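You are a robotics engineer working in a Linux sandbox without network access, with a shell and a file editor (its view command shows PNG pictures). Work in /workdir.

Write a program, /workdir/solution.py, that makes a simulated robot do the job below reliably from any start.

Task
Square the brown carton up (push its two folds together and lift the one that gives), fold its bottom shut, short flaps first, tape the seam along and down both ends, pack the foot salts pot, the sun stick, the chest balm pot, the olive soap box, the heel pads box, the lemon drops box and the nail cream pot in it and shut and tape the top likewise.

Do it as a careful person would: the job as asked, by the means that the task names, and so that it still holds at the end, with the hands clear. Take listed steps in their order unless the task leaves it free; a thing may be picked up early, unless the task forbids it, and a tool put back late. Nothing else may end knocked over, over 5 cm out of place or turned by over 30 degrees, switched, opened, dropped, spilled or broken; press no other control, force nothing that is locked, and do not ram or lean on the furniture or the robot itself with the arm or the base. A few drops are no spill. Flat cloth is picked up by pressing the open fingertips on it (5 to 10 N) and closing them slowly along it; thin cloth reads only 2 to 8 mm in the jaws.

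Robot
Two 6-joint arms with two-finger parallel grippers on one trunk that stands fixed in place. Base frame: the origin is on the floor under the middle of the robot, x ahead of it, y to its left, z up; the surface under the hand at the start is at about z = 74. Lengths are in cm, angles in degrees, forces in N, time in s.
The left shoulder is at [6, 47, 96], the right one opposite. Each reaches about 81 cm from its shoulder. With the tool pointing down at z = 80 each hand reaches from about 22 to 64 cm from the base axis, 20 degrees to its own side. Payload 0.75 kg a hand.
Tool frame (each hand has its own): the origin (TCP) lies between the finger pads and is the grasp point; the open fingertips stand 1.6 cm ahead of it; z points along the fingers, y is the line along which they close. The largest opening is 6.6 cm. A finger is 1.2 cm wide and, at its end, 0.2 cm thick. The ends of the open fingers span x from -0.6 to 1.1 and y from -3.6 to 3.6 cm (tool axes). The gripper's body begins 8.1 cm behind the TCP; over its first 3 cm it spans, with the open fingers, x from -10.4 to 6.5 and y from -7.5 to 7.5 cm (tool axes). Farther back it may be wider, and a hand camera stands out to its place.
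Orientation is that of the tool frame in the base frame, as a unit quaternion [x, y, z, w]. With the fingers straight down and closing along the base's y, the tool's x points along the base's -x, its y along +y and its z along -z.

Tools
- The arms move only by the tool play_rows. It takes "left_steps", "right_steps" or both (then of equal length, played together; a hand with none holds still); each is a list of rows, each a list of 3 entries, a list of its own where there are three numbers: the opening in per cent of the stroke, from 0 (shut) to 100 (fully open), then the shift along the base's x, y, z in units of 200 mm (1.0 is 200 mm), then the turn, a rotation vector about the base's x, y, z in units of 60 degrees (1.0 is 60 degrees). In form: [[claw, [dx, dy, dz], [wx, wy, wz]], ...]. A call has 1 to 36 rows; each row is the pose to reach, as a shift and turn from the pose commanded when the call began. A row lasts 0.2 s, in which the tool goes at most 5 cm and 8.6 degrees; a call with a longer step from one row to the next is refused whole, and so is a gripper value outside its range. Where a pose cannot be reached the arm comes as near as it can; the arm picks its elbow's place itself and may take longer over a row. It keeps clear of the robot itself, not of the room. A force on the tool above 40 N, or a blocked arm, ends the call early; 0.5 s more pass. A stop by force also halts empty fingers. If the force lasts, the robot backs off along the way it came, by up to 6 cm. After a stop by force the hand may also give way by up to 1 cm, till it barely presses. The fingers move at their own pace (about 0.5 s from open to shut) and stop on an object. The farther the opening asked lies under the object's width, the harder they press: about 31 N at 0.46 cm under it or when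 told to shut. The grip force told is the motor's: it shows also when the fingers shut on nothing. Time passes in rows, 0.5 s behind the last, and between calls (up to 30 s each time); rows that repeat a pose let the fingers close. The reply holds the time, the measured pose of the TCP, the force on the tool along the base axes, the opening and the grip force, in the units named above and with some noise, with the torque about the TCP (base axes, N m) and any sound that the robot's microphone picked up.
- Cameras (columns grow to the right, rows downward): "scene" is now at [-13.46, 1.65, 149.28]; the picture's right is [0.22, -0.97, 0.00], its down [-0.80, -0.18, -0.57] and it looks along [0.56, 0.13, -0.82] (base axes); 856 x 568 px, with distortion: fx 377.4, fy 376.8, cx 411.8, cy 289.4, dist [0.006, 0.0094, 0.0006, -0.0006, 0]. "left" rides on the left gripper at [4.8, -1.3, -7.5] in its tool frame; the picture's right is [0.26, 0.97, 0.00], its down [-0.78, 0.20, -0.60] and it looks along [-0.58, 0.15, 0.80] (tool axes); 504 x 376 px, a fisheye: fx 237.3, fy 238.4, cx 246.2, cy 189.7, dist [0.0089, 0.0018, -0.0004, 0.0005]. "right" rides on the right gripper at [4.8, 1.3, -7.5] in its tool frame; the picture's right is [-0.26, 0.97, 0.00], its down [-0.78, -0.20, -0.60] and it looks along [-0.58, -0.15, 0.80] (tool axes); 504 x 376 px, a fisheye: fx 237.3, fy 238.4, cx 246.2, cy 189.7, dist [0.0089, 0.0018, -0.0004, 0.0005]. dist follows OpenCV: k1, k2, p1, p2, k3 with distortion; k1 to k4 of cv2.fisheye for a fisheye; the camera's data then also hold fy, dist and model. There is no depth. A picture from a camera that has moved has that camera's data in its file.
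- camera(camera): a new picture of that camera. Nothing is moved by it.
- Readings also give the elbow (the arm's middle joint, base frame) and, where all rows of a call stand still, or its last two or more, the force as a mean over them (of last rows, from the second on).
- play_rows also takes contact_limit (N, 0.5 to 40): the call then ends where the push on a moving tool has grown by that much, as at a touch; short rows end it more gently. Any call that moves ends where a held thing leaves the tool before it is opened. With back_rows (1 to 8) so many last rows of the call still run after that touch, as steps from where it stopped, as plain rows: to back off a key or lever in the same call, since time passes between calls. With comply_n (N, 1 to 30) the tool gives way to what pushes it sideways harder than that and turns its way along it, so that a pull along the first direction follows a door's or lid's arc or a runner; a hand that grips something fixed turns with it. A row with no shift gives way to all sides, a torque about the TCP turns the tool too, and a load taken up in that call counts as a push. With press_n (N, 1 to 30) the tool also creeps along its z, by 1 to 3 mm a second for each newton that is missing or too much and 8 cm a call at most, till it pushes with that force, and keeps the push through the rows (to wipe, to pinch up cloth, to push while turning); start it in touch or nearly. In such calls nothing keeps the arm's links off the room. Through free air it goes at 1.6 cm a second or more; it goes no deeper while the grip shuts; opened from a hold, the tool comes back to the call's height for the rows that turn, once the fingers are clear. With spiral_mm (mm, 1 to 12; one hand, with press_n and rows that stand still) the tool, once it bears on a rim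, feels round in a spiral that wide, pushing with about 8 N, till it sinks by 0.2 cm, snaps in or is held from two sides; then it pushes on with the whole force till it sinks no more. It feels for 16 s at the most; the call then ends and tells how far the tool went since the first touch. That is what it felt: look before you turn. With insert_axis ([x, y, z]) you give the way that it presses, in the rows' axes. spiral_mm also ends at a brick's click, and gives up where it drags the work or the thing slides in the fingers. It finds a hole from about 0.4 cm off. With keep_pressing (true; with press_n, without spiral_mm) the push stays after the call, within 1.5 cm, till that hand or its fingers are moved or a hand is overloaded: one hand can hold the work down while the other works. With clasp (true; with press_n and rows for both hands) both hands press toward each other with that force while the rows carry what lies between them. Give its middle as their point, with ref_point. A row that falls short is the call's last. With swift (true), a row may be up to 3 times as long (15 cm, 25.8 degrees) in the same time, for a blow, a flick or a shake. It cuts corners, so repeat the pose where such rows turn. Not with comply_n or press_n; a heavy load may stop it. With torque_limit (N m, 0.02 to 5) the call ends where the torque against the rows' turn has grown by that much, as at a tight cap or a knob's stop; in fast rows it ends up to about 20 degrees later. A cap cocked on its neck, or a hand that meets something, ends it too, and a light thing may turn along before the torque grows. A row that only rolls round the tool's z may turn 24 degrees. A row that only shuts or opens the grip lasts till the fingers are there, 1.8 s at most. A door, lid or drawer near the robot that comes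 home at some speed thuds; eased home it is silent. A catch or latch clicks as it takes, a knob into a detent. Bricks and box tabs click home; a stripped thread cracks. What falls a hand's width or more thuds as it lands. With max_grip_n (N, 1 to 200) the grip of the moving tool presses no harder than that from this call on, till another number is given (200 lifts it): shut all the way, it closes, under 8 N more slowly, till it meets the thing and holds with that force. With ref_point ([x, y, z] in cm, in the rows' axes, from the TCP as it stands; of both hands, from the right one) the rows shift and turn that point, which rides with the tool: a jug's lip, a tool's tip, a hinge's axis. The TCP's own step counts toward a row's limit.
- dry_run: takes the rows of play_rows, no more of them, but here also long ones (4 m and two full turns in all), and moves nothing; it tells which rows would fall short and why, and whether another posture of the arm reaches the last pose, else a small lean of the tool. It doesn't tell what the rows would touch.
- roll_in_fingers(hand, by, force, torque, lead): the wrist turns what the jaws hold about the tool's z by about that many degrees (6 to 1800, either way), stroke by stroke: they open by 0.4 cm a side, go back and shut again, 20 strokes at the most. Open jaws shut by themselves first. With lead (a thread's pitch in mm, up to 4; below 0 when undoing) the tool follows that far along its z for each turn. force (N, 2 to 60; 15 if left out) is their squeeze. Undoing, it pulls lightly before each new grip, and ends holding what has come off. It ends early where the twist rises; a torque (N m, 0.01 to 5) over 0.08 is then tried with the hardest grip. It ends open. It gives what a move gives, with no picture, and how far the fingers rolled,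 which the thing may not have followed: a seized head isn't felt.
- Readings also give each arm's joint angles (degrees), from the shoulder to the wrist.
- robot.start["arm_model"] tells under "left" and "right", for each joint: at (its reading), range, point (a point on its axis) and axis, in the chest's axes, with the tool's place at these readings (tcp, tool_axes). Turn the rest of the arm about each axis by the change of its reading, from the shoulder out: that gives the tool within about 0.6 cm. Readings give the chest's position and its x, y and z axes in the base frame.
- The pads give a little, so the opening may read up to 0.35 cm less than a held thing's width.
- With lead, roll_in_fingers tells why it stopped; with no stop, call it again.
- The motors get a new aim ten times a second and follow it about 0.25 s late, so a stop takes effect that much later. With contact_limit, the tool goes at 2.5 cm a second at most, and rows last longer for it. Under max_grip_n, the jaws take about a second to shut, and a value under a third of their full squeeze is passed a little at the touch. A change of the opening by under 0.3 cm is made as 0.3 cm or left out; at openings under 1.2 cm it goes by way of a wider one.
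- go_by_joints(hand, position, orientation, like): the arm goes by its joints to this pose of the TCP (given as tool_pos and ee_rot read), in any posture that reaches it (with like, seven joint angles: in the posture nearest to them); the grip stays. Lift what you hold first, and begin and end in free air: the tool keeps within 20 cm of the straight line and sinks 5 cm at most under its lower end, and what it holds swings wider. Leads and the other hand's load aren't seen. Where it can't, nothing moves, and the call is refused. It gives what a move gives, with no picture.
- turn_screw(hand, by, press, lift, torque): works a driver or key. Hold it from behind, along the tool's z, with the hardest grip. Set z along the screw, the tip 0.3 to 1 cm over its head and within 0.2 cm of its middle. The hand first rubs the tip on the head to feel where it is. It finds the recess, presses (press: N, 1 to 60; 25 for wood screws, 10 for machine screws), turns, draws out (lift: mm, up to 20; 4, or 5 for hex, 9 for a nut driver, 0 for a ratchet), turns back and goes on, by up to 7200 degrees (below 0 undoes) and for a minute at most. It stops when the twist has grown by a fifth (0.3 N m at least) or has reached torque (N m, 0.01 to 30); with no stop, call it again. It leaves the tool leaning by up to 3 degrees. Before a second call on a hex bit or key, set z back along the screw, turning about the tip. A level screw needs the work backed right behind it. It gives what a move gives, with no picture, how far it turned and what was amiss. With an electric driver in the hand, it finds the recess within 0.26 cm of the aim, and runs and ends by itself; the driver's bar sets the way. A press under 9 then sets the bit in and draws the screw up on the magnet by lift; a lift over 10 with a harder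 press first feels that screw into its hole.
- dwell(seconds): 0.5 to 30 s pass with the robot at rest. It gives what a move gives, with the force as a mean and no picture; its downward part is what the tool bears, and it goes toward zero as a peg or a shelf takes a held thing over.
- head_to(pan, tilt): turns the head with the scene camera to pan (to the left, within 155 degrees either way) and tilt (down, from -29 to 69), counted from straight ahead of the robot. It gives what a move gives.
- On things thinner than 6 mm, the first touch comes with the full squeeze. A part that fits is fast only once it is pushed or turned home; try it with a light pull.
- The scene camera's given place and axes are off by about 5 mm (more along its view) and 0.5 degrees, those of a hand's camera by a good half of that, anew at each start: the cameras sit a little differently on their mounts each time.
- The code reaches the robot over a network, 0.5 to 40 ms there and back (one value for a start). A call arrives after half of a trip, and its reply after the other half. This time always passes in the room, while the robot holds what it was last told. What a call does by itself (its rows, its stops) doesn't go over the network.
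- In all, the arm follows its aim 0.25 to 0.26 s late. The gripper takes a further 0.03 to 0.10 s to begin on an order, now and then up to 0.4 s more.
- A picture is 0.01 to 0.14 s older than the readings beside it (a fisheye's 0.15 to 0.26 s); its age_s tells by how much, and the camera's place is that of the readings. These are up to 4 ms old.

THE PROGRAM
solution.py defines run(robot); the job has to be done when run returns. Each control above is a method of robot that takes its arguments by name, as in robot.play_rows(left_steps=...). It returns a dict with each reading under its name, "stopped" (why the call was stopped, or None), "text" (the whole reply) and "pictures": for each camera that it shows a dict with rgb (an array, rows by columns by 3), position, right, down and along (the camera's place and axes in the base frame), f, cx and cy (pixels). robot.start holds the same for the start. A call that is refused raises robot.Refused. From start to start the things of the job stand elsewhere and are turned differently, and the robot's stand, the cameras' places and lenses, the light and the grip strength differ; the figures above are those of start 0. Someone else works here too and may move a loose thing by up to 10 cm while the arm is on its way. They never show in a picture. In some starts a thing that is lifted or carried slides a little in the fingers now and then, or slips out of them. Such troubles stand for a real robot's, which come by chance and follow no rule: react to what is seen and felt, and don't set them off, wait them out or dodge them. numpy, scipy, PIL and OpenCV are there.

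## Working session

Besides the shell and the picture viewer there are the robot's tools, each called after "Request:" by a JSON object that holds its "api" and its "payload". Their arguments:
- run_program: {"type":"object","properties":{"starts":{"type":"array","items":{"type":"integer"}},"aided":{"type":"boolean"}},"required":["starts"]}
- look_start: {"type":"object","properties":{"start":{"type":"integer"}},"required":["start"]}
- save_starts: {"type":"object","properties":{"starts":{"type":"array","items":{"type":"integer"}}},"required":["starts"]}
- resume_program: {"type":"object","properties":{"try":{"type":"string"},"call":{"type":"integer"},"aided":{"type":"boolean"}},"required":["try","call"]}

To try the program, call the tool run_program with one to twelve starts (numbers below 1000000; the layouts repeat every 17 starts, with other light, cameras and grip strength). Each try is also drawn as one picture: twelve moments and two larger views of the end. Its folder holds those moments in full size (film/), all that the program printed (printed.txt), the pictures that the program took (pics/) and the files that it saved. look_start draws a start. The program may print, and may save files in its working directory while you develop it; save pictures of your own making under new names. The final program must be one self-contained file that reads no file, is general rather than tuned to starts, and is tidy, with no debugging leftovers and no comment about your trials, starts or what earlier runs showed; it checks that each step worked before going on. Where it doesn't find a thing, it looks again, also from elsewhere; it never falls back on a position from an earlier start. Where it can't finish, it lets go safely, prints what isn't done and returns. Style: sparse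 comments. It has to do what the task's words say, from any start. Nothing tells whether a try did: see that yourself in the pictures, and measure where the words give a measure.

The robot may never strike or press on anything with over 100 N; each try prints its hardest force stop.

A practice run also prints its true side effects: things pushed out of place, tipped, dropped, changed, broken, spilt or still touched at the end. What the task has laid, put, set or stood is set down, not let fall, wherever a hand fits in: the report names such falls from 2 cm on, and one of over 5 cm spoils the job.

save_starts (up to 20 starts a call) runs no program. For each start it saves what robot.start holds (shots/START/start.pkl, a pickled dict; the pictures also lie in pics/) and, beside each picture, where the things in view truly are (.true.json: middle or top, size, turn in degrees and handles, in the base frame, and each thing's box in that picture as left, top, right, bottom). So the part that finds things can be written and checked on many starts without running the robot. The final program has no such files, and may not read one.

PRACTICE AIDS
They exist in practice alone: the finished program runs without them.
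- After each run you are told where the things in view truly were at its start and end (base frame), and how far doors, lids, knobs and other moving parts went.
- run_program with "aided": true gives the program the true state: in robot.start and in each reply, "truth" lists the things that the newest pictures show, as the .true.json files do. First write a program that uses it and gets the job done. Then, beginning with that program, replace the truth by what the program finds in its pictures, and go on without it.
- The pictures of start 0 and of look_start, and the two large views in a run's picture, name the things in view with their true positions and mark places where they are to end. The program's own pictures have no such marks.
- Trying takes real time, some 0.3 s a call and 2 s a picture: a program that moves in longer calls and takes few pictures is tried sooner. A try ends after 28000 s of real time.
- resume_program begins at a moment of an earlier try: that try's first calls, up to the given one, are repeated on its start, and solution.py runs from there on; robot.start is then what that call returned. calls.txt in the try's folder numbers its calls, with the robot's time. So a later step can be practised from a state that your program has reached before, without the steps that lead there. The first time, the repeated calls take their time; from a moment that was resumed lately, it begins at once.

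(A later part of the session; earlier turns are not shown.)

```bash
cd /workdir && cat src/c_arm.py
```

```text
# ---------------------------------------------------------------- arms

LOW = vec(-175, -104, 14, -175, -105, -175)
HIGH = vec(175, 70, 178, 175, 126, 175)
FRICTION = vec(.13, .66, .38, .15, .18, .2)
STIFFNESS = np.radians(vec(80, 80, 80, 40, 40, 10))
STROKE = 6.59
SPEED, SPIN = 3.5, 7.5
STRAIGHT_WRIST = 9


def forward(side, q):
    """Tool position, tool axes and the six joints' axes and places."""
    k = -SIDE[side]
    R0 = rz(k * q[0])
    R1 = R0 @ ry(q[1])
    R2 = R1 @ ry(q[2])
    R3 = R2 @ rz(k * q[3])
    R5 = R3 @ ry(q[4]) @ rz(k * q[5])
    shoulder = vec(6, -47 * k, 96)
    elbow = shoulder + R1 @ (5.955, 0, 30)
    wrist = elbow + 30 * R2[:, 2]
    axes = np.array([k * Z, R0[:, 1], R0[:, 1], k * R2[:, 2], R3[:, 1], k * R5[:, 2]])
    return wrist + 20 * R5[:, 2], R5, axes, np.array([shoulder, shoulder, elbow, wrist, wrist, wrist])


def inverse(side, p, R):
    """The joint angles that reach a pose, with the wrist bent either way."""
    w = p - 20 * R[:, 2] - vec(6, 47 * SIDE[side], 96)
    upper, fore = 30.585, 30.0
    c = (w @ w - upper ** 2 - fore ** 2) / (2 * upper * fore)
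    if c > 1:
        return []
    bend = math.degrees(math.acos(max(-1, c)))
    q0 = atan(w[1], w[0])
    q1 = atan(math.hypot(w[0], w[1]), w[2]) - atan(fore * sin(bend), upper + fore * cos(bend)) - 11.22
    q2 = bend + 11.22
    M = (rz(q0) @ ry(q1 + q2)).T @ R
    q3, q4, q5 = atan(M[1, 2], M[0, 2]), atan(math.hypot(M[0, 2], M[1, 2]), M[2, 2]), atan(M[2, 1], -M[2, 0])
    k = -SIDE[side]
    return [vec(k * q0, q1, q2, k * q3 + flip, sign * q4, k * q5 + flip) for sign, flip in ((1, 0), (-1, 180))]


def room(q):
    return min((q - LOW).min(), (HIGH - q).min())


def between(a, b, t):
    push = None
    if a.push is not None or b.push is not None:
        f0, f1 = (np.zeros(3) if e.push is None else e.push[0] for e in (a, b))
        push = f0 + (f1 - f0) * t, (b.push or a.push)[1]
    return Pose(a.p + (b.p - a.p) * t, turn(turn_of(b.R @ a.R.T) * t) @ a.R, b.grip, push)


def pushing(pose):
    return 0 if pose.push is None else np.linalg.norm(pose.push[0])


def steps_between(a, b, speed=SPEED, spin=SPIN):
    return max(1, math.ceil(max(np.linalg.norm(b.p - a.p) / speed, np.linalg.norm(turn_of(b.R @ a.R.T)) / spin) - 1e-6))


def filled(way):
    return [between(a, b, t) for a, b in zip(way, way[1:]) for t in np.linspace(0, 1, steps_between(a, b) + 1)[1:]]


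class Arm:
    """One arm. Poses are true ones; commands lead them by the sag, friction and push that the soft joints need."""

    def __init__(self, side, reading):
        self.side, self.sign = side, SIDE[side]
        self.offset, self.mount, self.bias = np.zeros((3, 6))
        self.empty()
        self.read(reading)
        self.grip = self.opening
        self.restart()

    def empty(self):
        self.load, self.span, self.holds = None, 0, np.zeros((0, 4))

    def read(self, reading):
        self.joints = np.delete(vec(*reading[self.side + '_joint angles']), 2)
        self.opening = reading[self.side + '_opening']

    def restart(self):
        self.sent = Pose(*forward(self.side, self.joints)[:2])
        self.q, self.aim, self.slip, self.adrift = self.joints, self.pose, np.zeros(6), True

    def pose_at(self, q):
        return Pose(*forward(self.side, q + self.offset)[:2])

    @property
    def pose(self):
        return self.pose_at(self.joints)

    @property
    def tip(self):
        return self.pose.p + TIP * self.pose.R[:, 2]

    def postures(self, pose, least=0):
        return [q for q in (wrap(q - self.offset) for q in inverse(self.side, pose.p, pose.R)) if room(q) > least]

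    def posture(self, pose, near, least=0):
        return min(self.postures(pose, least), key=lambda q: np.abs(q - near).max(), default=None)

    def follow(self, q, way):
        """The postures along poses that come after q, and how far they stay from the joints' ends and from a flip."""
        postures, least = [q], room(q)
        for pose in filled([self.pose_at(q), *way]):
            following = self.posture(pose, q, -180)
            if following is None or following[4] * q[4] < 0:
                return postures, -99
            least, q = min(least, room(following), 45 - np.abs(following - q).max()), following
            postures.append(q)
        return postures, least

    def balls(self, q, grip=None):
        p, R, _, places = forward(self.side, q + self.offset)
        forearm = np.column_stack([places[2] + np.outer(np.arange(7) / 7, places[3] - places[2]), [5.3] + [3.8] * 6])
        pose = Pose(p, R)
        return np.vstack([hand_balls(pose, max(self.span, self.grip if grip is None else grip)), forearm, carried(self.holds, pose)])

    def eye(self, view, joints, errors=None):
        """Where the hand's camera truly was for a view."""
        offset, mount = (self.offset, self.mount) if errors is None else (errors[:6], errors[6:])
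        (p0, R0), (p, R) = forward(self.side, joints)[:2], forward(self.side, joints + offset)[:2]
        return p + R @ (R0.T @ (view.p - p0) + mount[:3]), R @ turn(mount[3:]) @ R0.T @ view.R

    def give(self, q, force, point):
        """How far the joints yield to a force on a point of the tool."""
        p, R, axes, places = forward(self.side, q + self.offset)
        return np.cross(axes, p + R @ point - places) @ force / 100 / STIFFNESS

    def sag(self, q):
        sag = self.bias + vec(0, .026 * (q[1] - 8), .25, 0, 0, 0)
        return sag if self.load is None else sag + self.give(q, -self.load[0] * Z, self.load[1])

    def command(self, pose):
        q = self.posture(pose, self.q, -3)
        self.slip = np.clip(self.slip + (q - self.q) / .25, -1, 1)
        self.q, self.aim = q, pose
        if pose.grip is not None:
            self.grip = pose.grip
        lead = FRICTION * self.slip - self.sag(q)
        if pose.push is not None:
            lead += self.give(q, *pose.push)
        return Pose(*forward(self.side, q + lead)[:2], self.grip)

    def learn(self):
        """In free air: takes the error that is left into the bias, and returns it in cm."""
        error = self.joints - self.q
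        if np.abs(error).max() < 6:
            self.bias = self.bias + error
            self.slip = np.where(np.abs(error) > .15, -np.sign(error), self.slip)
        return np.linalg.norm(self.pose.p - self.aim.p)


class Body:
    def __init__(self, robot):
        self.robot = robot
        self.arms = {side: Arm(side, robot.start) for side in SIDE}
        self.left, self.right = self.arms['left'], self.arms['right']
        self.head = np.zeros(6)
        self.furniture = furniture(0)
        self.things, self.wood = {}, {}
        self.sounds = []

    def other(self, arm):
        return self.right if arm is self.left else self.left

    def obstacles(self, *but):
        return self.furniture + [block for name, block in self.things.items() if name not in but]

    def take(self, reply):
        cut_short = bool(reply['stopped']) or any('out of reach' in key for key in reply)
        for arm in self.arms.values():
            arm.read(reply)
            if cut_short:
                arm.restart()
        self.sounds += str(reply.get('heard') or '').replace(',', ' ').split()
        return not cut_short

    def go(self, speed=SPEED, spin=SPIN, hold=0, options=None, **ways):
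        """Moves straight through poses, given for left, right or both. Ways of equal length keep step."""
        ways = {s: [self.arms[s].aim] + ([w] if isinstance(w, Pose) else list(w)) for s, w in ways.items()}
        counts = {s: [max(steps_between(a, b, speed, spin), math.ceil((pushing(b) - pushing(a)) / 2))
                      for a, b in zip(w, w[1:])] for s, w in ways.items()}
        if len({len(w) for w in ways.values()}) == 1:
            counts = dict.fromkeys(ways, np.max(list(counts.values()), 0))
        poses = {s: [between(a, b, (i + 1) / n) if i + 1 < n else b for a, b, n in zip(w, w[1:], counts[s]) for i in range(n)]
                 for s, w in ways.items()}
        for s, way in poses.items():
            for pose in way:
                if not self.arms[s].postures(pose, -3):
                    raise Failed(f'the {s} arm does not reach {pose.p.round()}')
        last = {s: self.arms[s].sent for s in ways}
        rows = []
        for i in range(max(map(len, poses.values())) + hold):
            now = {s: self.arms[s].command(w[min(i, len(w) - 1)]) for s, w in poses.items()}
            n = max(steps_between(last[s], now[s], 4.9, 8.4) for s in now)
            rows += [{s: between(last[s], now[s], (j + 1) / n) for s in now} for j in range(n)]
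            last = now
        return all(self.play(rows[i:i + 36], options or {}) for i in range(0, len(rows), 36))

    def move(self, arm, way, **how):
        return self.go(**{arm.side: way}, **how)

    def play(self, rows, options):
        steps = {}
        for side in rows[0]:
            sent = self.arms[side].sent
            steps[side + '_steps'] = [[float(np.clip(100 * r[side].grip / STROKE, 0, 100)),
                                       ((r[side].p - sent.p) / 20).tolist(),
                                       (turn_of(r[side].R @ sent.R.T) / 60).tolist()] for r in rows]
        reply = self.robot.play_rows(**steps, **options)
        for side, row in rows[-1].items():
            self.arms[side].sent = row
        return self.take(reply)

    def settle(self, *arms, within=.2):
        for _ in range(2):
            off = [arm for arm in arms if arm.learn() > within]
            if not off:
                break
            self.go(**{arm.side: arm.aim for arm in off})

    def hop(self, arm, q):
        """A short move by the joints: it crosses the straight wrist, and makes the commanded pose known again."""
        p, R = forward(arm.side, q)[:2]
        try:
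            done = self.take(self.robot.go_by_joints(hand=arm.side, position=p.tolist(), like=np.insert(q, 2, 0).tolist(),
                                                     orientation=Rotation.from_matrix(R).as_quat().tolist()))
        except self.robot.Refused:
            return False
        if done:
            arm.sent, arm.q, arm.aim, arm.bias, arm.adrift = Pose(p, R), q, arm.pose_at(q), np.zeros(6), False
        return done

    def best_posture(self, arm, pose, ahead=()):
        """The posture at a pose that suits the poses ahead, with its worth."""
        walls = self.furniture[-4:]
        options = [(-99, None)]
        for q in arm.postures(pose):
            postures, least = arm.follow(q, ahead)
            if least > 0 and min(gap(arm.balls(posture), walls) for posture in postures[::2]) > .5:
                options.append((min(least, 15) - np.abs(q - arm.q).max() / 40, q))
        return max(options, key=lambda option: option[0])

    def travel(self, arm, pose, ahead=()):
        """Goes to a pose round everything that is known."""
        goal = self.best_posture(arm, pose, ahead)[1]
        if goal is None:
            raise Failed(f'the {arm.side} arm does not reach {pose.p.round()}')
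        blocks, other = self.obstacles(), self.other(arm).balls(self.other(arm).q)
        grip = arm.grip if pose.grip is None else pose.grip
        if np.abs(goal - arm.q).max() < .5 and grip == arm.grip:
            return

        def clearance(q):
            balls = arm.balls(q, grip)
            return min(gap(balls, blocks), gap_between(balls, other) - 1)

        ends = [(q, clearance(q) - .3) for q in (arm.q, goal)]

        def free(q):
            most, pace = (10, 3) if abs(q[4]) < STRAIGHT_WRIST else (3, 15)
            need = min(most, *(least + np.abs(q - end).max() / pace for end, least in ends))
            return room(q) > min(2, room(arm.q), room(goal)) - .1 and clearance(q) > need

        stops = route(free, arm.q, goal)
        if stops is None:
            raise Failed(f'the {arm.side} arm finds no way to {pose.p.round()}')
        way = [a + (b - a) * t for a, b in zip([arm.q] + stops, stops)
               for t in np.linspace(0, 1, math.ceil(np.abs(b - a).max() / 1.5) + 1)[1:]] or [goal]
        if np.abs(goal - arm.q).max() > 30:
            arm.bias = np.zeros(6)
        if not self.along(arm, way, grip):
            raise Failed(f'the {arm.side} arm was stopped on its way')
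        if arm.adrift:
            self.hop(arm, goal)
        self.move(arm, pose)

    def along(self, arm, way, grip):
        poses, last = [], arm.q
        for q, following in zip(way, way[1:] + [None]):
            if following is not None and abs(q[4]) < STRAIGHT_WRIST:
                continue
            pose = arm.pose_at(q)._replace(grip=grip)
            if q[4] * last[4] < 0 or np.abs(q - last).max() > 14:
                if (poses and not self.move(arm, poses)) or not self.hop(arm, q):
                    return False
                poses, last = [], q
            elif following is None or abs(following[4]) < STRAIGHT_WRIST or np.abs(following - last).max() > 12 or \
                    steps_between(arm.pose_at(last), arm.pose_at(following), 4.4, 8) > 1:
                poses, last = poses + [pose], q
        return not poses or self.move(arm, poses, speed=4.5, spin=8.1)

    def look(self, arm=None):
        camera = arm.side if arm else 'scene'
        view = View(self.robot.camera(camera=camera)['pictures'][camera], self.wood.get(camera))
        view.p, view.R = arm.eye(view, arm.joints) if arm else view.nudged(self.head)
        return view
```

```bash
cd /workdir && cat src/g_bench.py src/i_fold.py src/j_job.py src/dev.py e2.py mk2.py
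```

```text
# ---------------------------------------------------------------- the bench and what stands on it

class Bench:
    """Knows where things are, and looks for them."""

    def __init__(self, robot):
        self.body = Body(robot)
        self.left, self.right = self.body.left, self.body.right
        self.items = goods()
        self.board = self.flat = self.gun = self.carton = None

    def park(self, *arms):
        for arm in arms:
            self.body.travel(arm, Pose(vec(31, 41 * arm.sign, 108), DOWN, STROKE))

    def get_ready(self):
        body = self.body
        body.things = {'bench': between_corners((0, -70, 0), (110, 70, 86)), 'sheet': between_corners((64, -70, 0), (110, 70, 104))}
        body.take(body.robot.head_to(pan=0, tilt=50))
        self.park(self.left, self.right)
        scene = body.look()
        board, flat = find_bench(scene)
        body.furniture = furniture(board[1])
        shots = {side: [] for side in SIDE}
        for arm in (self.left, self.right):
            for q in SURVEY:
                body.travel(arm, arm.pose_at(vec(*q)))
                shots[arm.side].append((body.look(arm), arm.joints))
            self.park(arm)
        self.board, self.flat = fit_errors(body, scene, shots, board, flat)
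        for arm in (self.left, self.right):
            for view, joints in shots[arm.side]:
                view.p, view.R = arm.eye(view, joints)
            body.wood[arm.side] = wood_tone([view for view, _ in shots[arm.side]], self.board)
        scene.p, scene.R = scene.nudged(body.head)
        body.wood['scene'] = wood_tone([scene], self.board)
        body.furniture.insert(0, Block(vec(*self.board[:2], TABLE), rz(self.board[2]), vec(17, 47, BOARD - TABLE)))
        body.things = {'sheet': find_sheet(scene), 'carton': Block(vec(*self.flat[:2], BOARD), rz(self.flat[2]), vec(12.8, 18.6, 1.4))}
        self.note_gun(find_gun([scene], self.board + (2, -39, 0)))

    def note_gun(self, gun):
        if gun is None:
            raise Failed('the tape gun is not to be seen')
        self.gun = gun
        self.body.things.update(gun_blocks(gun))

    def floor(self, points):
        """The height of what bears a thing under each point."""
        sheet = self.body.things['sheet']
        on_board = (np.abs((points[..., :2] - self.board[:2]) @ rz(self.board[2])[:2, :2]) < (17, 47)).all(-1)
        depth, across, _ = np.moveaxis((points - sheet.centre) @ sheet.axes, -1, 0)
        slope = np.where(np.abs(across) < sheet.half[1], points[..., 2] - (depth + sheet.half[0]) / sheet.axes[2, 0], 0)
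        return np.maximum(np.where(on_board, BOARD, TABLE), slope)

    def look(self, arm=None):
        view = self.body.look(arm)
        view.hide(*(block for name, block in self.body.things.items() if name in GUN_PARTS))
        return view

    def peek(self, arm, point, views=(), distance=15):
        """A hand's view of a point, from another side than these views."""
        blocks, options = self.body.obstacles(), []
        for heading, tilt, far in itertools.product(range(-150, 151, 30), (10, 30, 50, 70), (0, 8)):
            R = rz(heading) @ ry(-tilt) @ DOWN
            pose = Pose(point - (distance + far) * R[:, 2], R, STROKE)
            alike = sum(max(0, unit(point - view.p) @ unit(point - pose.p - R @ (4.8, 0, -7.5)) - .6) for view in views)
            options += [(400 * alike + 5 * far + tilt / 3 + np.abs(q - arm.q).max() / 3, q) for q in arm.postures(pose, 8)]
        for _, q in sorted(options, key=lambda option: option[0]):
            if gap(arm.balls(q), blocks) > 3:
                self.body.travel(arm, arm.pose_at(q)._replace(grip=STROKE))
                return self.look(arm)
        raise Failed(f'the {arm.side} hand gets no view of {point.round()}')

    def arm_for(self, point):
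        return self.left if point[1] > 0 else self.right

    def note(self, item):
        self.body.things[item.name] = item.block()

    def places_of(self, item, view):
        """Where a view may show an item, the likeliest first."""
        found = [(item.fit([view], self.floor, place), item.centre, item.axes) for place in item.likely_places(view, self.floor)]
        found.sort(key=lambda entry: -entry[0])
        return [entry for i, entry in enumerate(found)
                if entry[0] > .5 and all(np.linalg.norm(entry[1] - earlier[1]) > 3 for earlier in found[:i])]

    def take_stock(self):
        scene = self.look()
        for item in sorted(self.items, key=lambda item: item.mark not in GAUDY):
            for _, item.centre, item.axes in self.places_of(item, scene)[:1]:
                item.views = [scene]
                self.note(item)

    def outlooks(self):
        """Views of the whole bench: the head's, then the hands'."""
        self.park(self.left, self.right)
        yield self.look()
        for arm in (self.left, self.right):
            for x, y in ((58, 14), (55, 34), (36, 36), (30, 10)):
                yield self.peek(arm, vec(x, self.board[1] + y * arm.sign, 77), distance=22)
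            self.park(arm)

    def inspect(self, item, view):
        """Takes a close look where a view has shown an item; says whether it is there."""
        place, views = item.centre, [view]
        arm = self.arm_for(place)
        self.note(item)
        self.park(self.body.other(arm))
        for _ in range(2):
            views.append(self.peek(arm, place, views))
            score = item.fit(views, self.floor, place)
            if item.tilt < 1 and score > 1:
                break
        self.note(item)
        there = score > .7 and item.shows_in(views[-1])
        item.views = views if there else []
        return there

    def find(self, item):
        if item.views and self.inspect(item, item.views[0]):
            return
        for view in self.outlooks():
            for _, item.centre, item.axes in self.places_of(item, view):
                if self.inspect(item, view):
                    return
        self.body.things.pop(item.name, None)
        raise Failed(f'the {item.name} is not to be found')


# ---------------------------------------------------------------- squaring and folding

FOLD_A, FOLD_B, FOLD_C = 18.5, -3.5, -18.4
WORK = {'bottom up': vec(36, -8, 42), 'upright': vec(41, -8, 46)}
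WATCH = {'left': Pose(vec(34, 21, 109), rz(-80) @ ry(-10) @ DOWN, STROKE), 'right': Pose(vec(40, -37, 109), rz(90) @ ry(-10) @ DOWN, STROKE)}


def flipped(way):
    return [pose._replace(R=pose.R @ rz(180)) for pose in way]


def pinch_way(pose, grip=4.5, back=8):
    pose = pose._replace(grip=grip)
    return [shifted(pose, -back * pose.R[:, 2]), pose]


def on_long_flap(side, along, slant, grip=0):
    """Pinches the far (1) or near (-1) long flap from above, slanting along the seam."""
    return tip_at((side * WIDE, along, 3.7), frame((0, sin(slant), -cos(slant)), X), grip)


def on_short_flap(k, bend, lean, grip=0, tilt=None):
    """Pinches the short flap at end k, bent inward so far; lean turns the hand in the flap's plane."""
    R = rx(k * (bend if tilt is None else tilt)) @ ry(lean) @ DOWN
    return tip_at(vec(.6 * sin(-lean), k * (LONG - 4.5 * sin(bend)), 4.5 * cos(bend)), R, grip)


def straddling(k, inward, up, roll=0, grip=STROKE, press=0, pitch=32):
    """One finger's tip over the short flap at end k, the other outside the near long flap."""
    span = -X * cos(roll) + vec(0, -k * sin(pitch), cos(pitch)) * sin(roll)
    R = frame((0, -k * cos(pitch), -sin(pitch)), -k * span)
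    return tip_at(vec(-4, k * (LONG - inward), up) + span * (grip / 2 + .1), R, grip, (-press * Z, TIP * Z))


def latching_way(k, rest):
    """One finger folds the short flap and bears on the carton; the other rolls the long flap over it; both let go."""
    def touch(bend, off=.6):
        return 5.6 * sin(bend) - off * cos(bend), 5.6 * cos(bend) + off * sin(bend)

    fold = [(-4, 10), (-3, touch(rest, 2)[1]), *(touch(bend) for bend in np.linspace(rest, 105, 8)), (4.3, -1.6, 0, STROKE, 6)]
    roll = [(4.3 - 1.8 * t, -1.6 + 1.2 * t, 90 * t, min(STROKE, 9 - 4.8 * t), 6) for t in np.linspace(0, 1, 7)[1:]]
    leave = [(2.5, -.4, 85, STROKE, 2), (0, .8, 85), (-4, 3.5, 80), (-6, 10, 60)]
    return [straddling(k, *step) for step in fold + roll + leave]


def over_flaps(x, y, z, press=0):
    """Shut fingers that lie slantwise across the long flaps."""
    d = -vec(sin(50), cos(50), 0)
    return tip_at((x, y, z), frame(d * cos(19) - Z * sin(19), np.cross(d, Z)), 0, (-press * Z, TIP * Z))


class Folder(Porter):
    def note_carton(self, carton):
        self.carton = carton
        self.body.things['carton'] = carton.block()

    def watch(self, *arms):
        """Draws these hands back to where they overlook the carton; returns their views and the head's."""
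        for arm in arms:
            self.body.travel(arm, WATCH[arm.side])
        return [self.look()] + [self.look(arm) for arm in arms]

    def see_carton(self, *arms):
        """Finds the carton near where it should be; looks again, and farther round, if it doesn't show well."""
        for within in (1, 2):
            views = self.watch(*arms or (self.left, self.right))
            carton, score = self.carton.found(views, within); self.score = score
            if score > 25 * len(views):
                self.note_carton(carton)
                return carton
        raise Failed('the carton is not to be made out')

    def both(self, way, **how):
        """Moves both hands; the way is a function of the arm."""
        return self.body.go(**{arm.side: way(arm) for arm in (self.left, self.right)}, **how)

    def roomiest(self, arm, ways, enough=1.2):
        """The first of these ways that leaves the arm enough room, else the one that leaves most."""
        blocks = self.body.obstacles('carton')
        rated = [(min(self.leeway(arm, way, blocks, 0), enough), way) for way in ways]
        leeway, way = max(rated, key=lambda entry: entry[0])
        if leeway <= 0:
            raise Failed(f'the {arm.side} arm has no room at the carton')
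        return way

    def approach(self, **ways):
        """Brings the hands to where their ways begin, from above if there is no plain route."""
        body = self.body
        for side, way in ways.items():
            try:
                body.travel(body.arms[side], way[0], way[1:])
            except Failed:
                body.travel(body.arms[side], shifted(way[0], 9 * Z), way)
                body.move(body.arms[side], way[0])
        body.settle(*(body.arms[side] for side in ways))

    def open_out(self, fork):
        """Pushes the two folds together and swings the one that gives up and over."""
        body, F = self.body, rz(self.flat[2])

        def tips(k, y, z, inward=0, up=0):
            grip = .25 if k > 0 else fork
            point = F @ (0, y + k * .4 * (grip + .4), z + .3 * (grip + .4)) + (*self.flat[:2], BOARD)
            return tip_at(point, F @ rx(-36 * k) @ DOWN, grip, (F @ (0, -k * inward, up), TIP * Z))

        def swing(angle, inward=0, up=0):
            return tips(-1, FOLD_B - 15 * cos(angle), 15 * sin(angle), inward, up)

        edge = {1: FOLD_A, -1: FOLD_C}
        rise = ((8, 13, 5), (15, 10, 3), (25, 8, 2), (40, 6, 0), (55, 5, 0), (70, 4, 0), (85, 3, -2))
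        over = [swing(angle, 0, -9) for angle in (95, 110, 120, 128)]
        back = [swing(angle, 0, -3) for angle in (120, 110, 100)] + [swing(96)._replace(grip=3)]
        self.approach(left=[tips(1, FOLD_A + 2, 4), tips(1, FOLD_A, 0)], right=[tips(-1, FOLD_C - 2, 4), *(swing(*s) for s in rise), *over])
        self.both(lambda arm: tips(arm.sign, edge[arm.sign] + 1.8 * arm.sign, 0, 0, -4), speed=1.2)
        self.both(lambda arm: [tips(arm.sign, edge[arm.sign], 0, push, -4) for push in (2, 13)], speed=.4)
        body.go(left=[tips(1, FOLD_A, 0, push, -4) for _, push, _ in rise], right=[swing(*step) for step in rise], speed=.7)
        body.go(left=tips(1, FOLD_A + 1, 0), right=over[0], speed=1)
        body.move(self.left, [tips(1, FOLD_A + 8, 4), tips(1, FOLD_A + 14, 22)]); self.dev('away')
        body.move(self.right, over[1:], speed=1, hold=2); self.dev('over')
        body.move(self.right, back, speed=1, hold=2); self.dev('back')
        body.move(self.right, [shifted(back[-1], F @ (0, -y, z)) for y, z in ((2.5, 1), (4, 3.5), (10, 8))], speed=1)
        return Carton('lying', *(F @ (0, 5.5, 0))[:2] + self.flat[:2], self.flat[2], 4)

    def square_up(self):
        for fork in (1.15, 1.4, .9, 1.15, 1.6):
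            self.flat = find_flat(self.look(), self.flat)
            self.note_carton(self.open_out(fork))
            return

    def carry(self, arm, holds, goal):
        """Takes the carton by a flap, in the best of these ways, and stands it at a goal."""
        start, ways = self.carton, []
        corners = (start.panels.reshape(-1, 3) - start.centre) @ start.R
        for hold, dip in holds:
            way = pinch_way(start.at(hold._replace(R=ry(dip) @ hold.R)))
            for t, clear in [(t, 2.5) for t in np.linspace(0, 1, 11)] + [(1, 1), (1, -.2)]:
                R = rz(start.yaw + (goal.yaw - start.yaw) * t) @ ry(-90 * (1 - t) * (start.stance == 'lying'))
                centre = vec(*start.place + (goal.place - start.place) * t, BOARD + clear - (corners @ R.T)[:, 2].min())
                way.append(Pose(centre + R @ (hold.p + HINGES[LEFT] * Z), R @ ry(dip * max(0, 1 - 3 * t)) @ hold.R, 0))
            ways.append(way)
        way = self.roomiest(arm, ways)
        self.approach(**{arm.side: way})
        self.body.move(arm, way[1], speed=1.5, options=FIRM)
        self.body.move(arm, way[1]._replace(grip=0)); self.dev('pinch')
        held = .1 < arm.opening < .9
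        if held:
            self.body.move(arm, way[2:-1], speed=1.6, spin=6); self.dev('carried')
            self.body.move(arm, way[-1], speed=.5, hold=1)
            self.note_carton(goal)
        self.body.move(arm, arm.aim._replace(grip=4))
        self.body.move(arm, pinch_way(arm.aim, 4, 9)[0], speed=2)
        return held

    def stand_up(self):
        skew = self.carton.skew
        holds = [on_long_flap(1, along - WIDE * sin(skew), slant) for slant, along in ((-30, 2.5), (-45, 0), (-55, -1))]
        holds = [(hold, dip) for dip in (0, 8, 15, 22) for hold in holds + flipped(holds)]
        self.carry(self.left, holds, Carton('bottom up', *WORK['bottom up'], skew))

    def crease_short_flap(self, k):
        """Twists a short flap inward: that braces the tube, which a push would fold flat again."""
        body, arm, ways = self.body, self.right, []
        for tilt, lean in itertools.product((10, 20, 30), (0, -20, 20)):
            way = pinch_way(on_short_flap(k, 0, lean, tilt=tilt), STROKE, 7) + [on_short_flap(k, tilt / 2, lean, tilt=tilt)]
            way += [on_short_flap(k, bend, lean) for bend in (tilt, 45, 60)]
            way += [on_short_flap(k, 40, lean), *pinch_way(on_short_flap(k, 30, lean), 4, 9)[::-1]]
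            ways += [[self.carton.at(pose) for pose in each] for each in (way, flipped(way))]
        way = self.roomiest(arm, ways)
        self.approach(**{arm.side: way})
        body.move(arm, way[1], speed=2, options=FIRM)
        body.move(arm, way[2], hold=3); self.dev('pinch')
        body.move(arm, way[3:6], speed=1, spin=4, hold=2); self.dev('twist')
        body.move(arm, way[6:8], speed=1, spin=5, hold=2)
        body.move(arm, way[8], speed=2)
        self.note_carton(self.carton.changed(24 * np.eye(8)[4 + (LEFT if k > 0 else RIGHT)]))

    def borne(self, *arms):
        """Whether these hands, which press down, have met something at the height that was meant."""
        return all(abs(arm.pose.p[2] - arm.aim.p[2] - .4) < 1.4 for arm in arms)

    def fold_flaps(self):
        """Folds the short flaps and the near long one; the right hand keeps them so till the left has brought the far one."""
        body, carton, ways = self.body, self.carton, {}
        for arm, flap in ((self.left, LEFT), (self.right, RIGHT)):
            way = [carton.at(pose) for pose in latching_way(arm.sign, carton.flaps[flap])]
            ways[arm.side] = self.roomiest(arm, (way, flipped(way)))
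        self.approach(**ways)
        if not (self.both(lambda arm: ways[arm.side][1:11], speed=1, hold=1) and (self.dev('arc') or self.borne(self.left, self.right))):
            self.both(lambda arm: ways[arm.side][1::-1], speed=1.5)
            return
        self.both(lambda arm: ways[arm.side][11:17], speed=1, spin=6, hold=1); self.dev('roll')
        body.move(self.left, ways['left'][17:], speed=1.2); self.dev('left out')
        self.note_carton(carton.with_flaps((carton.flaps[FAR], 88, 66, 95)))
        carton = seen(self, 'seen', self.left)
        sweep = [carton.at(over_flaps(*step)) for step in ((14, 4, 12), (11, -1, 6), (.5, -1, 6), (-2, 1, 5.6), (-3, 2.5, 3.4))]
        self.approach(left=sweep)
        body.move(self.left, sweep[1:3], speed=1.2); self.dev('swept')
        body.move(self.left, sweep[3:], speed=1); self.dev('across')
        body.move(self.right, ways['right'][17:], speed=1.2); self.dev('right out')
        body.move(self.left, [carton.at(over_flaps(-2.5, 2.5, 1.1, press)) for press in (0, 9)], speed=1); self.dev('down')
        self.note_carton(carton.with_flaps((87, 90, 90, 90)))


# ---------------------------------------------------------------- the job

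class Job(Folder):
    pass
import pickle, base64, zlib
np.set_printoptions(precision=2, suppress=True, linewidth=160)
def fm(v, n=1): return '(' + ','.join(f'{x:.{n}f}' for x in v) + ')'
class Spy:
    """dev wrapper: keeps the newest truth, logs everything"""
    def __init__(s, robot): s.merge = None; s._r = robot; s.start = robot.start; s.Refused = robot.Refused; s.T = {}; s.last = robot.start; s.n = CALL0; s.tag = ''; s.note(robot.start)
    def note(s, r):
        if r.get('truth'): s.T = {t['name'].replace('brown carton ', ''): t for t in r['truth']}
        if s.merge is not None and r.get('truth'): s.merge.update(s.T)
        if 'time_s' in r: s.last = r
    def __getattr__(s, k):
        f = getattr(s._r, k)
        def g(**a):
            r = f(**a); s.n += 1; s.note(r)
            if r.get('stopped'): print('STOP', s.n, r['stopped'][:80])
            for key in r:
                if 'reach' in key: print('SHORT', s.n, key[:10], r[key])
            if k == 'camera':
                c = r['pictures'][a['camera']]
                with open('shots.pkl', 'ab') as o: pickle.dump((s.n, s.tag, a['camera'], {**c, 'rgb': cv2.imencode('.png', c['rgb'])[1]}, r.get('truth'), {k: v for k, v in s.last.items() if k not in ('pictures', 'text', 'truth')}), o)
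            return r
        return g
def flatten(o,seen):
    if isinstance(o,(Spy,View)): return None
    if isinstance(o,tuple) and hasattr(o,'_fields'): return ('#T',type(o).__name__,[flatten(x,seen) for x in o])
    if type(o).__name__ in globals() and hasattr(o,'__dict__') and not isinstance(o,np.ndarray):
        if id(o) in seen: return ('#R',id(o))
        seen.add(id(o)); return ('#O',type(o).__name__,id(o),{k:flatten(v,seen) for k,v in o.__dict__.items() if not callable(v)})
    if isinstance(o,dict): return {k:flatten(v,seen) for k,v in o.items()}
    if isinstance(o,(list,tuple)): return type(o)(flatten(x,seen) for x in o)
    return o
def unflatten(o,seen):
    if isinstance(o,tuple) and o and isinstance(o[0],str) and o[0][:1]=='#':
        if o[0]=='#T': return globals()[o[1]](*[unflatten(x,seen) for x in o[2]])
        if o[0]=='#R': return seen[o[1]]
        x=seen[o[2]]=object.__new__(globals()[o[1]]); x.__dict__.update({k:unflatten(v,seen) for k,v in o[3].items()}); return x
    if isinstance(o,dict): return {k:unflatten(v,seen) for k,v in o.items()}
    if isinstance(o,(list,tuple)): return type(o)(unflatten(x,seen) for x in o)
    return o
def save(j,name): pickle.dump((j.body.robot.n,flatten(j,set())),open(f'ck_{name}.pkl','wb'))
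def restore(blob,robot):
    j=unflatten(pickle.loads(zlib.decompress(base64.b64decode(blob)))[1],{}); j.body.robot=robot; return j
def flaps(b):
    return ' '.join(f"{''.join(w[0] for w in n.split()[:2])}={t['now']:.0f}" for n, t in sorted(b.robot.T.items()) if 'flap' in n)
def tbox(b, end='bottom'):
    T = b.robot.T; P = {k: vec(*T[f'{k} {end} flap']['pivot']) for k in ('left', 'right', 'front', 'back') if f'{k} {end} flap' in T}
    if 'left' in P and 'right' in P: c = (P['left'] + P['right']) / 2; n = unit((P['left'] - P['right']) * vec(1, 1, 0))
    else: c = (P['front'] + P['back']) / 2 - .4 * Z; n = unit(np.cross(Z, P['back'] - P['front']))
    return c, n * np.sign(n @ vec(-.5, 1, 0))
def guntrue(b):
    t = b.robot.T['red tape gun']; h = vec(*t['handles'][0]); d = unit(vec(*t['centre']) - h)
    w = unit(np.cross(d, -b.right.R[:, 1])); u = turn(-10.2 * w) @ d; G = np.column_stack([u, np.cross(w, u), w])
    return h + 23.5 * u - 3.3 * G[:, 1], G
END='bottom'
def tcart(T):
    """true state from the truth list: walls and flaps"""
    s=''
    for n in ('left wall','right wall'):
        if n in T: s=f"a={T[n]['now']:.0f}"; break
    else:
        if 'back wall' in T: s=f"a={180-T['back wall']['now']:.0f}"
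    s+=' '+' '.join(f"{''.join(w[0] for w in n.split()[:2])}={t['now']:.0f}" for n,t in sorted(T.items()) if 'flap' in n and (abs(t['now'])>1.5 or END in n))
    if 'brown carton' in T: t=T['brown carton']; s+=f" C{t['centre']} y{t['yaw']} t{t['tilt']}"
    return s
def dev(j,tag,cam='scene'):
    r=j.body.robot; r.tag=tag; r.camera(camera=cam)
    print(r.n,tag,*[f"{a.side[0]}{fm(a.pose.p-a.aim.p)}o{a.opening:.1f}" for a in (j.left,j.right)],tcart(r.T),*j.body.sounds); j.body.sounds=[]
Job.dev=dev
def seen(j,tag='seen',*arms):
    r=j.body.robot; r.tag=tag; r.merge={}; c=j.see_carton(*arms); T,r.merge=r.merge,None; print(r.n,tag,fm(c.numbers),f'{j.score:.0f} |',tcart(T)); return c
STEPS=[('ready',lambda j:j.get_ready()),('clear',lambda j:j.clear_bench()),('open',lambda j:(j.square_up(),seen(j))),('stood',lambda j:(j.stand_up(),seen(j))),
       ('creased',lambda j:(j.crease_short_flap(1),seen(j))),('creased2',lambda j:(j.crease_short_flap(-1),seen(j))),('shut',lambda j:(j.fold_flaps(),seen(j,'seen',j.right)))]
def run(robot):
    robot=Spy(robot); j=restore(STATE,robot) if STATE else Job(robot); names=[n for n,_ in STEPS]
    for name,f in STEPS[names.index(FROM)+1 if FROM else 0:]: f(j); save(j,name)
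import sys,glob,pickle,base64,zlib
# mk2.py [run start checkpoint]: solution.py = src/[a-y]_*.py + dev.py + e2.py
src=''.join(open(f).read() for f in sorted(glob.glob('src/[a-y]_*.py')))
st='STATE=None\nCALL0=0\nFROM=None\n'
if len(sys.argv)>3:
    run=glob.glob(f'runs/{sys.argv[1].zfill(3)}_start{sys.argv[2]}')[0]; raw=open(f'{run}/ck_{sys.argv[3]}.pkl','rb').read(); n=pickle.loads(raw)[0]
    st=f'STATE={base64.b64encode(zlib.compress(raw))!r}\nCALL0={n}\nFROM={sys.argv[3]!r}\n'; print('resume',run[5:],n)
open('solution.py','w').write(src+open('src/dev.py').read()+st+open('e2.py').read())
```

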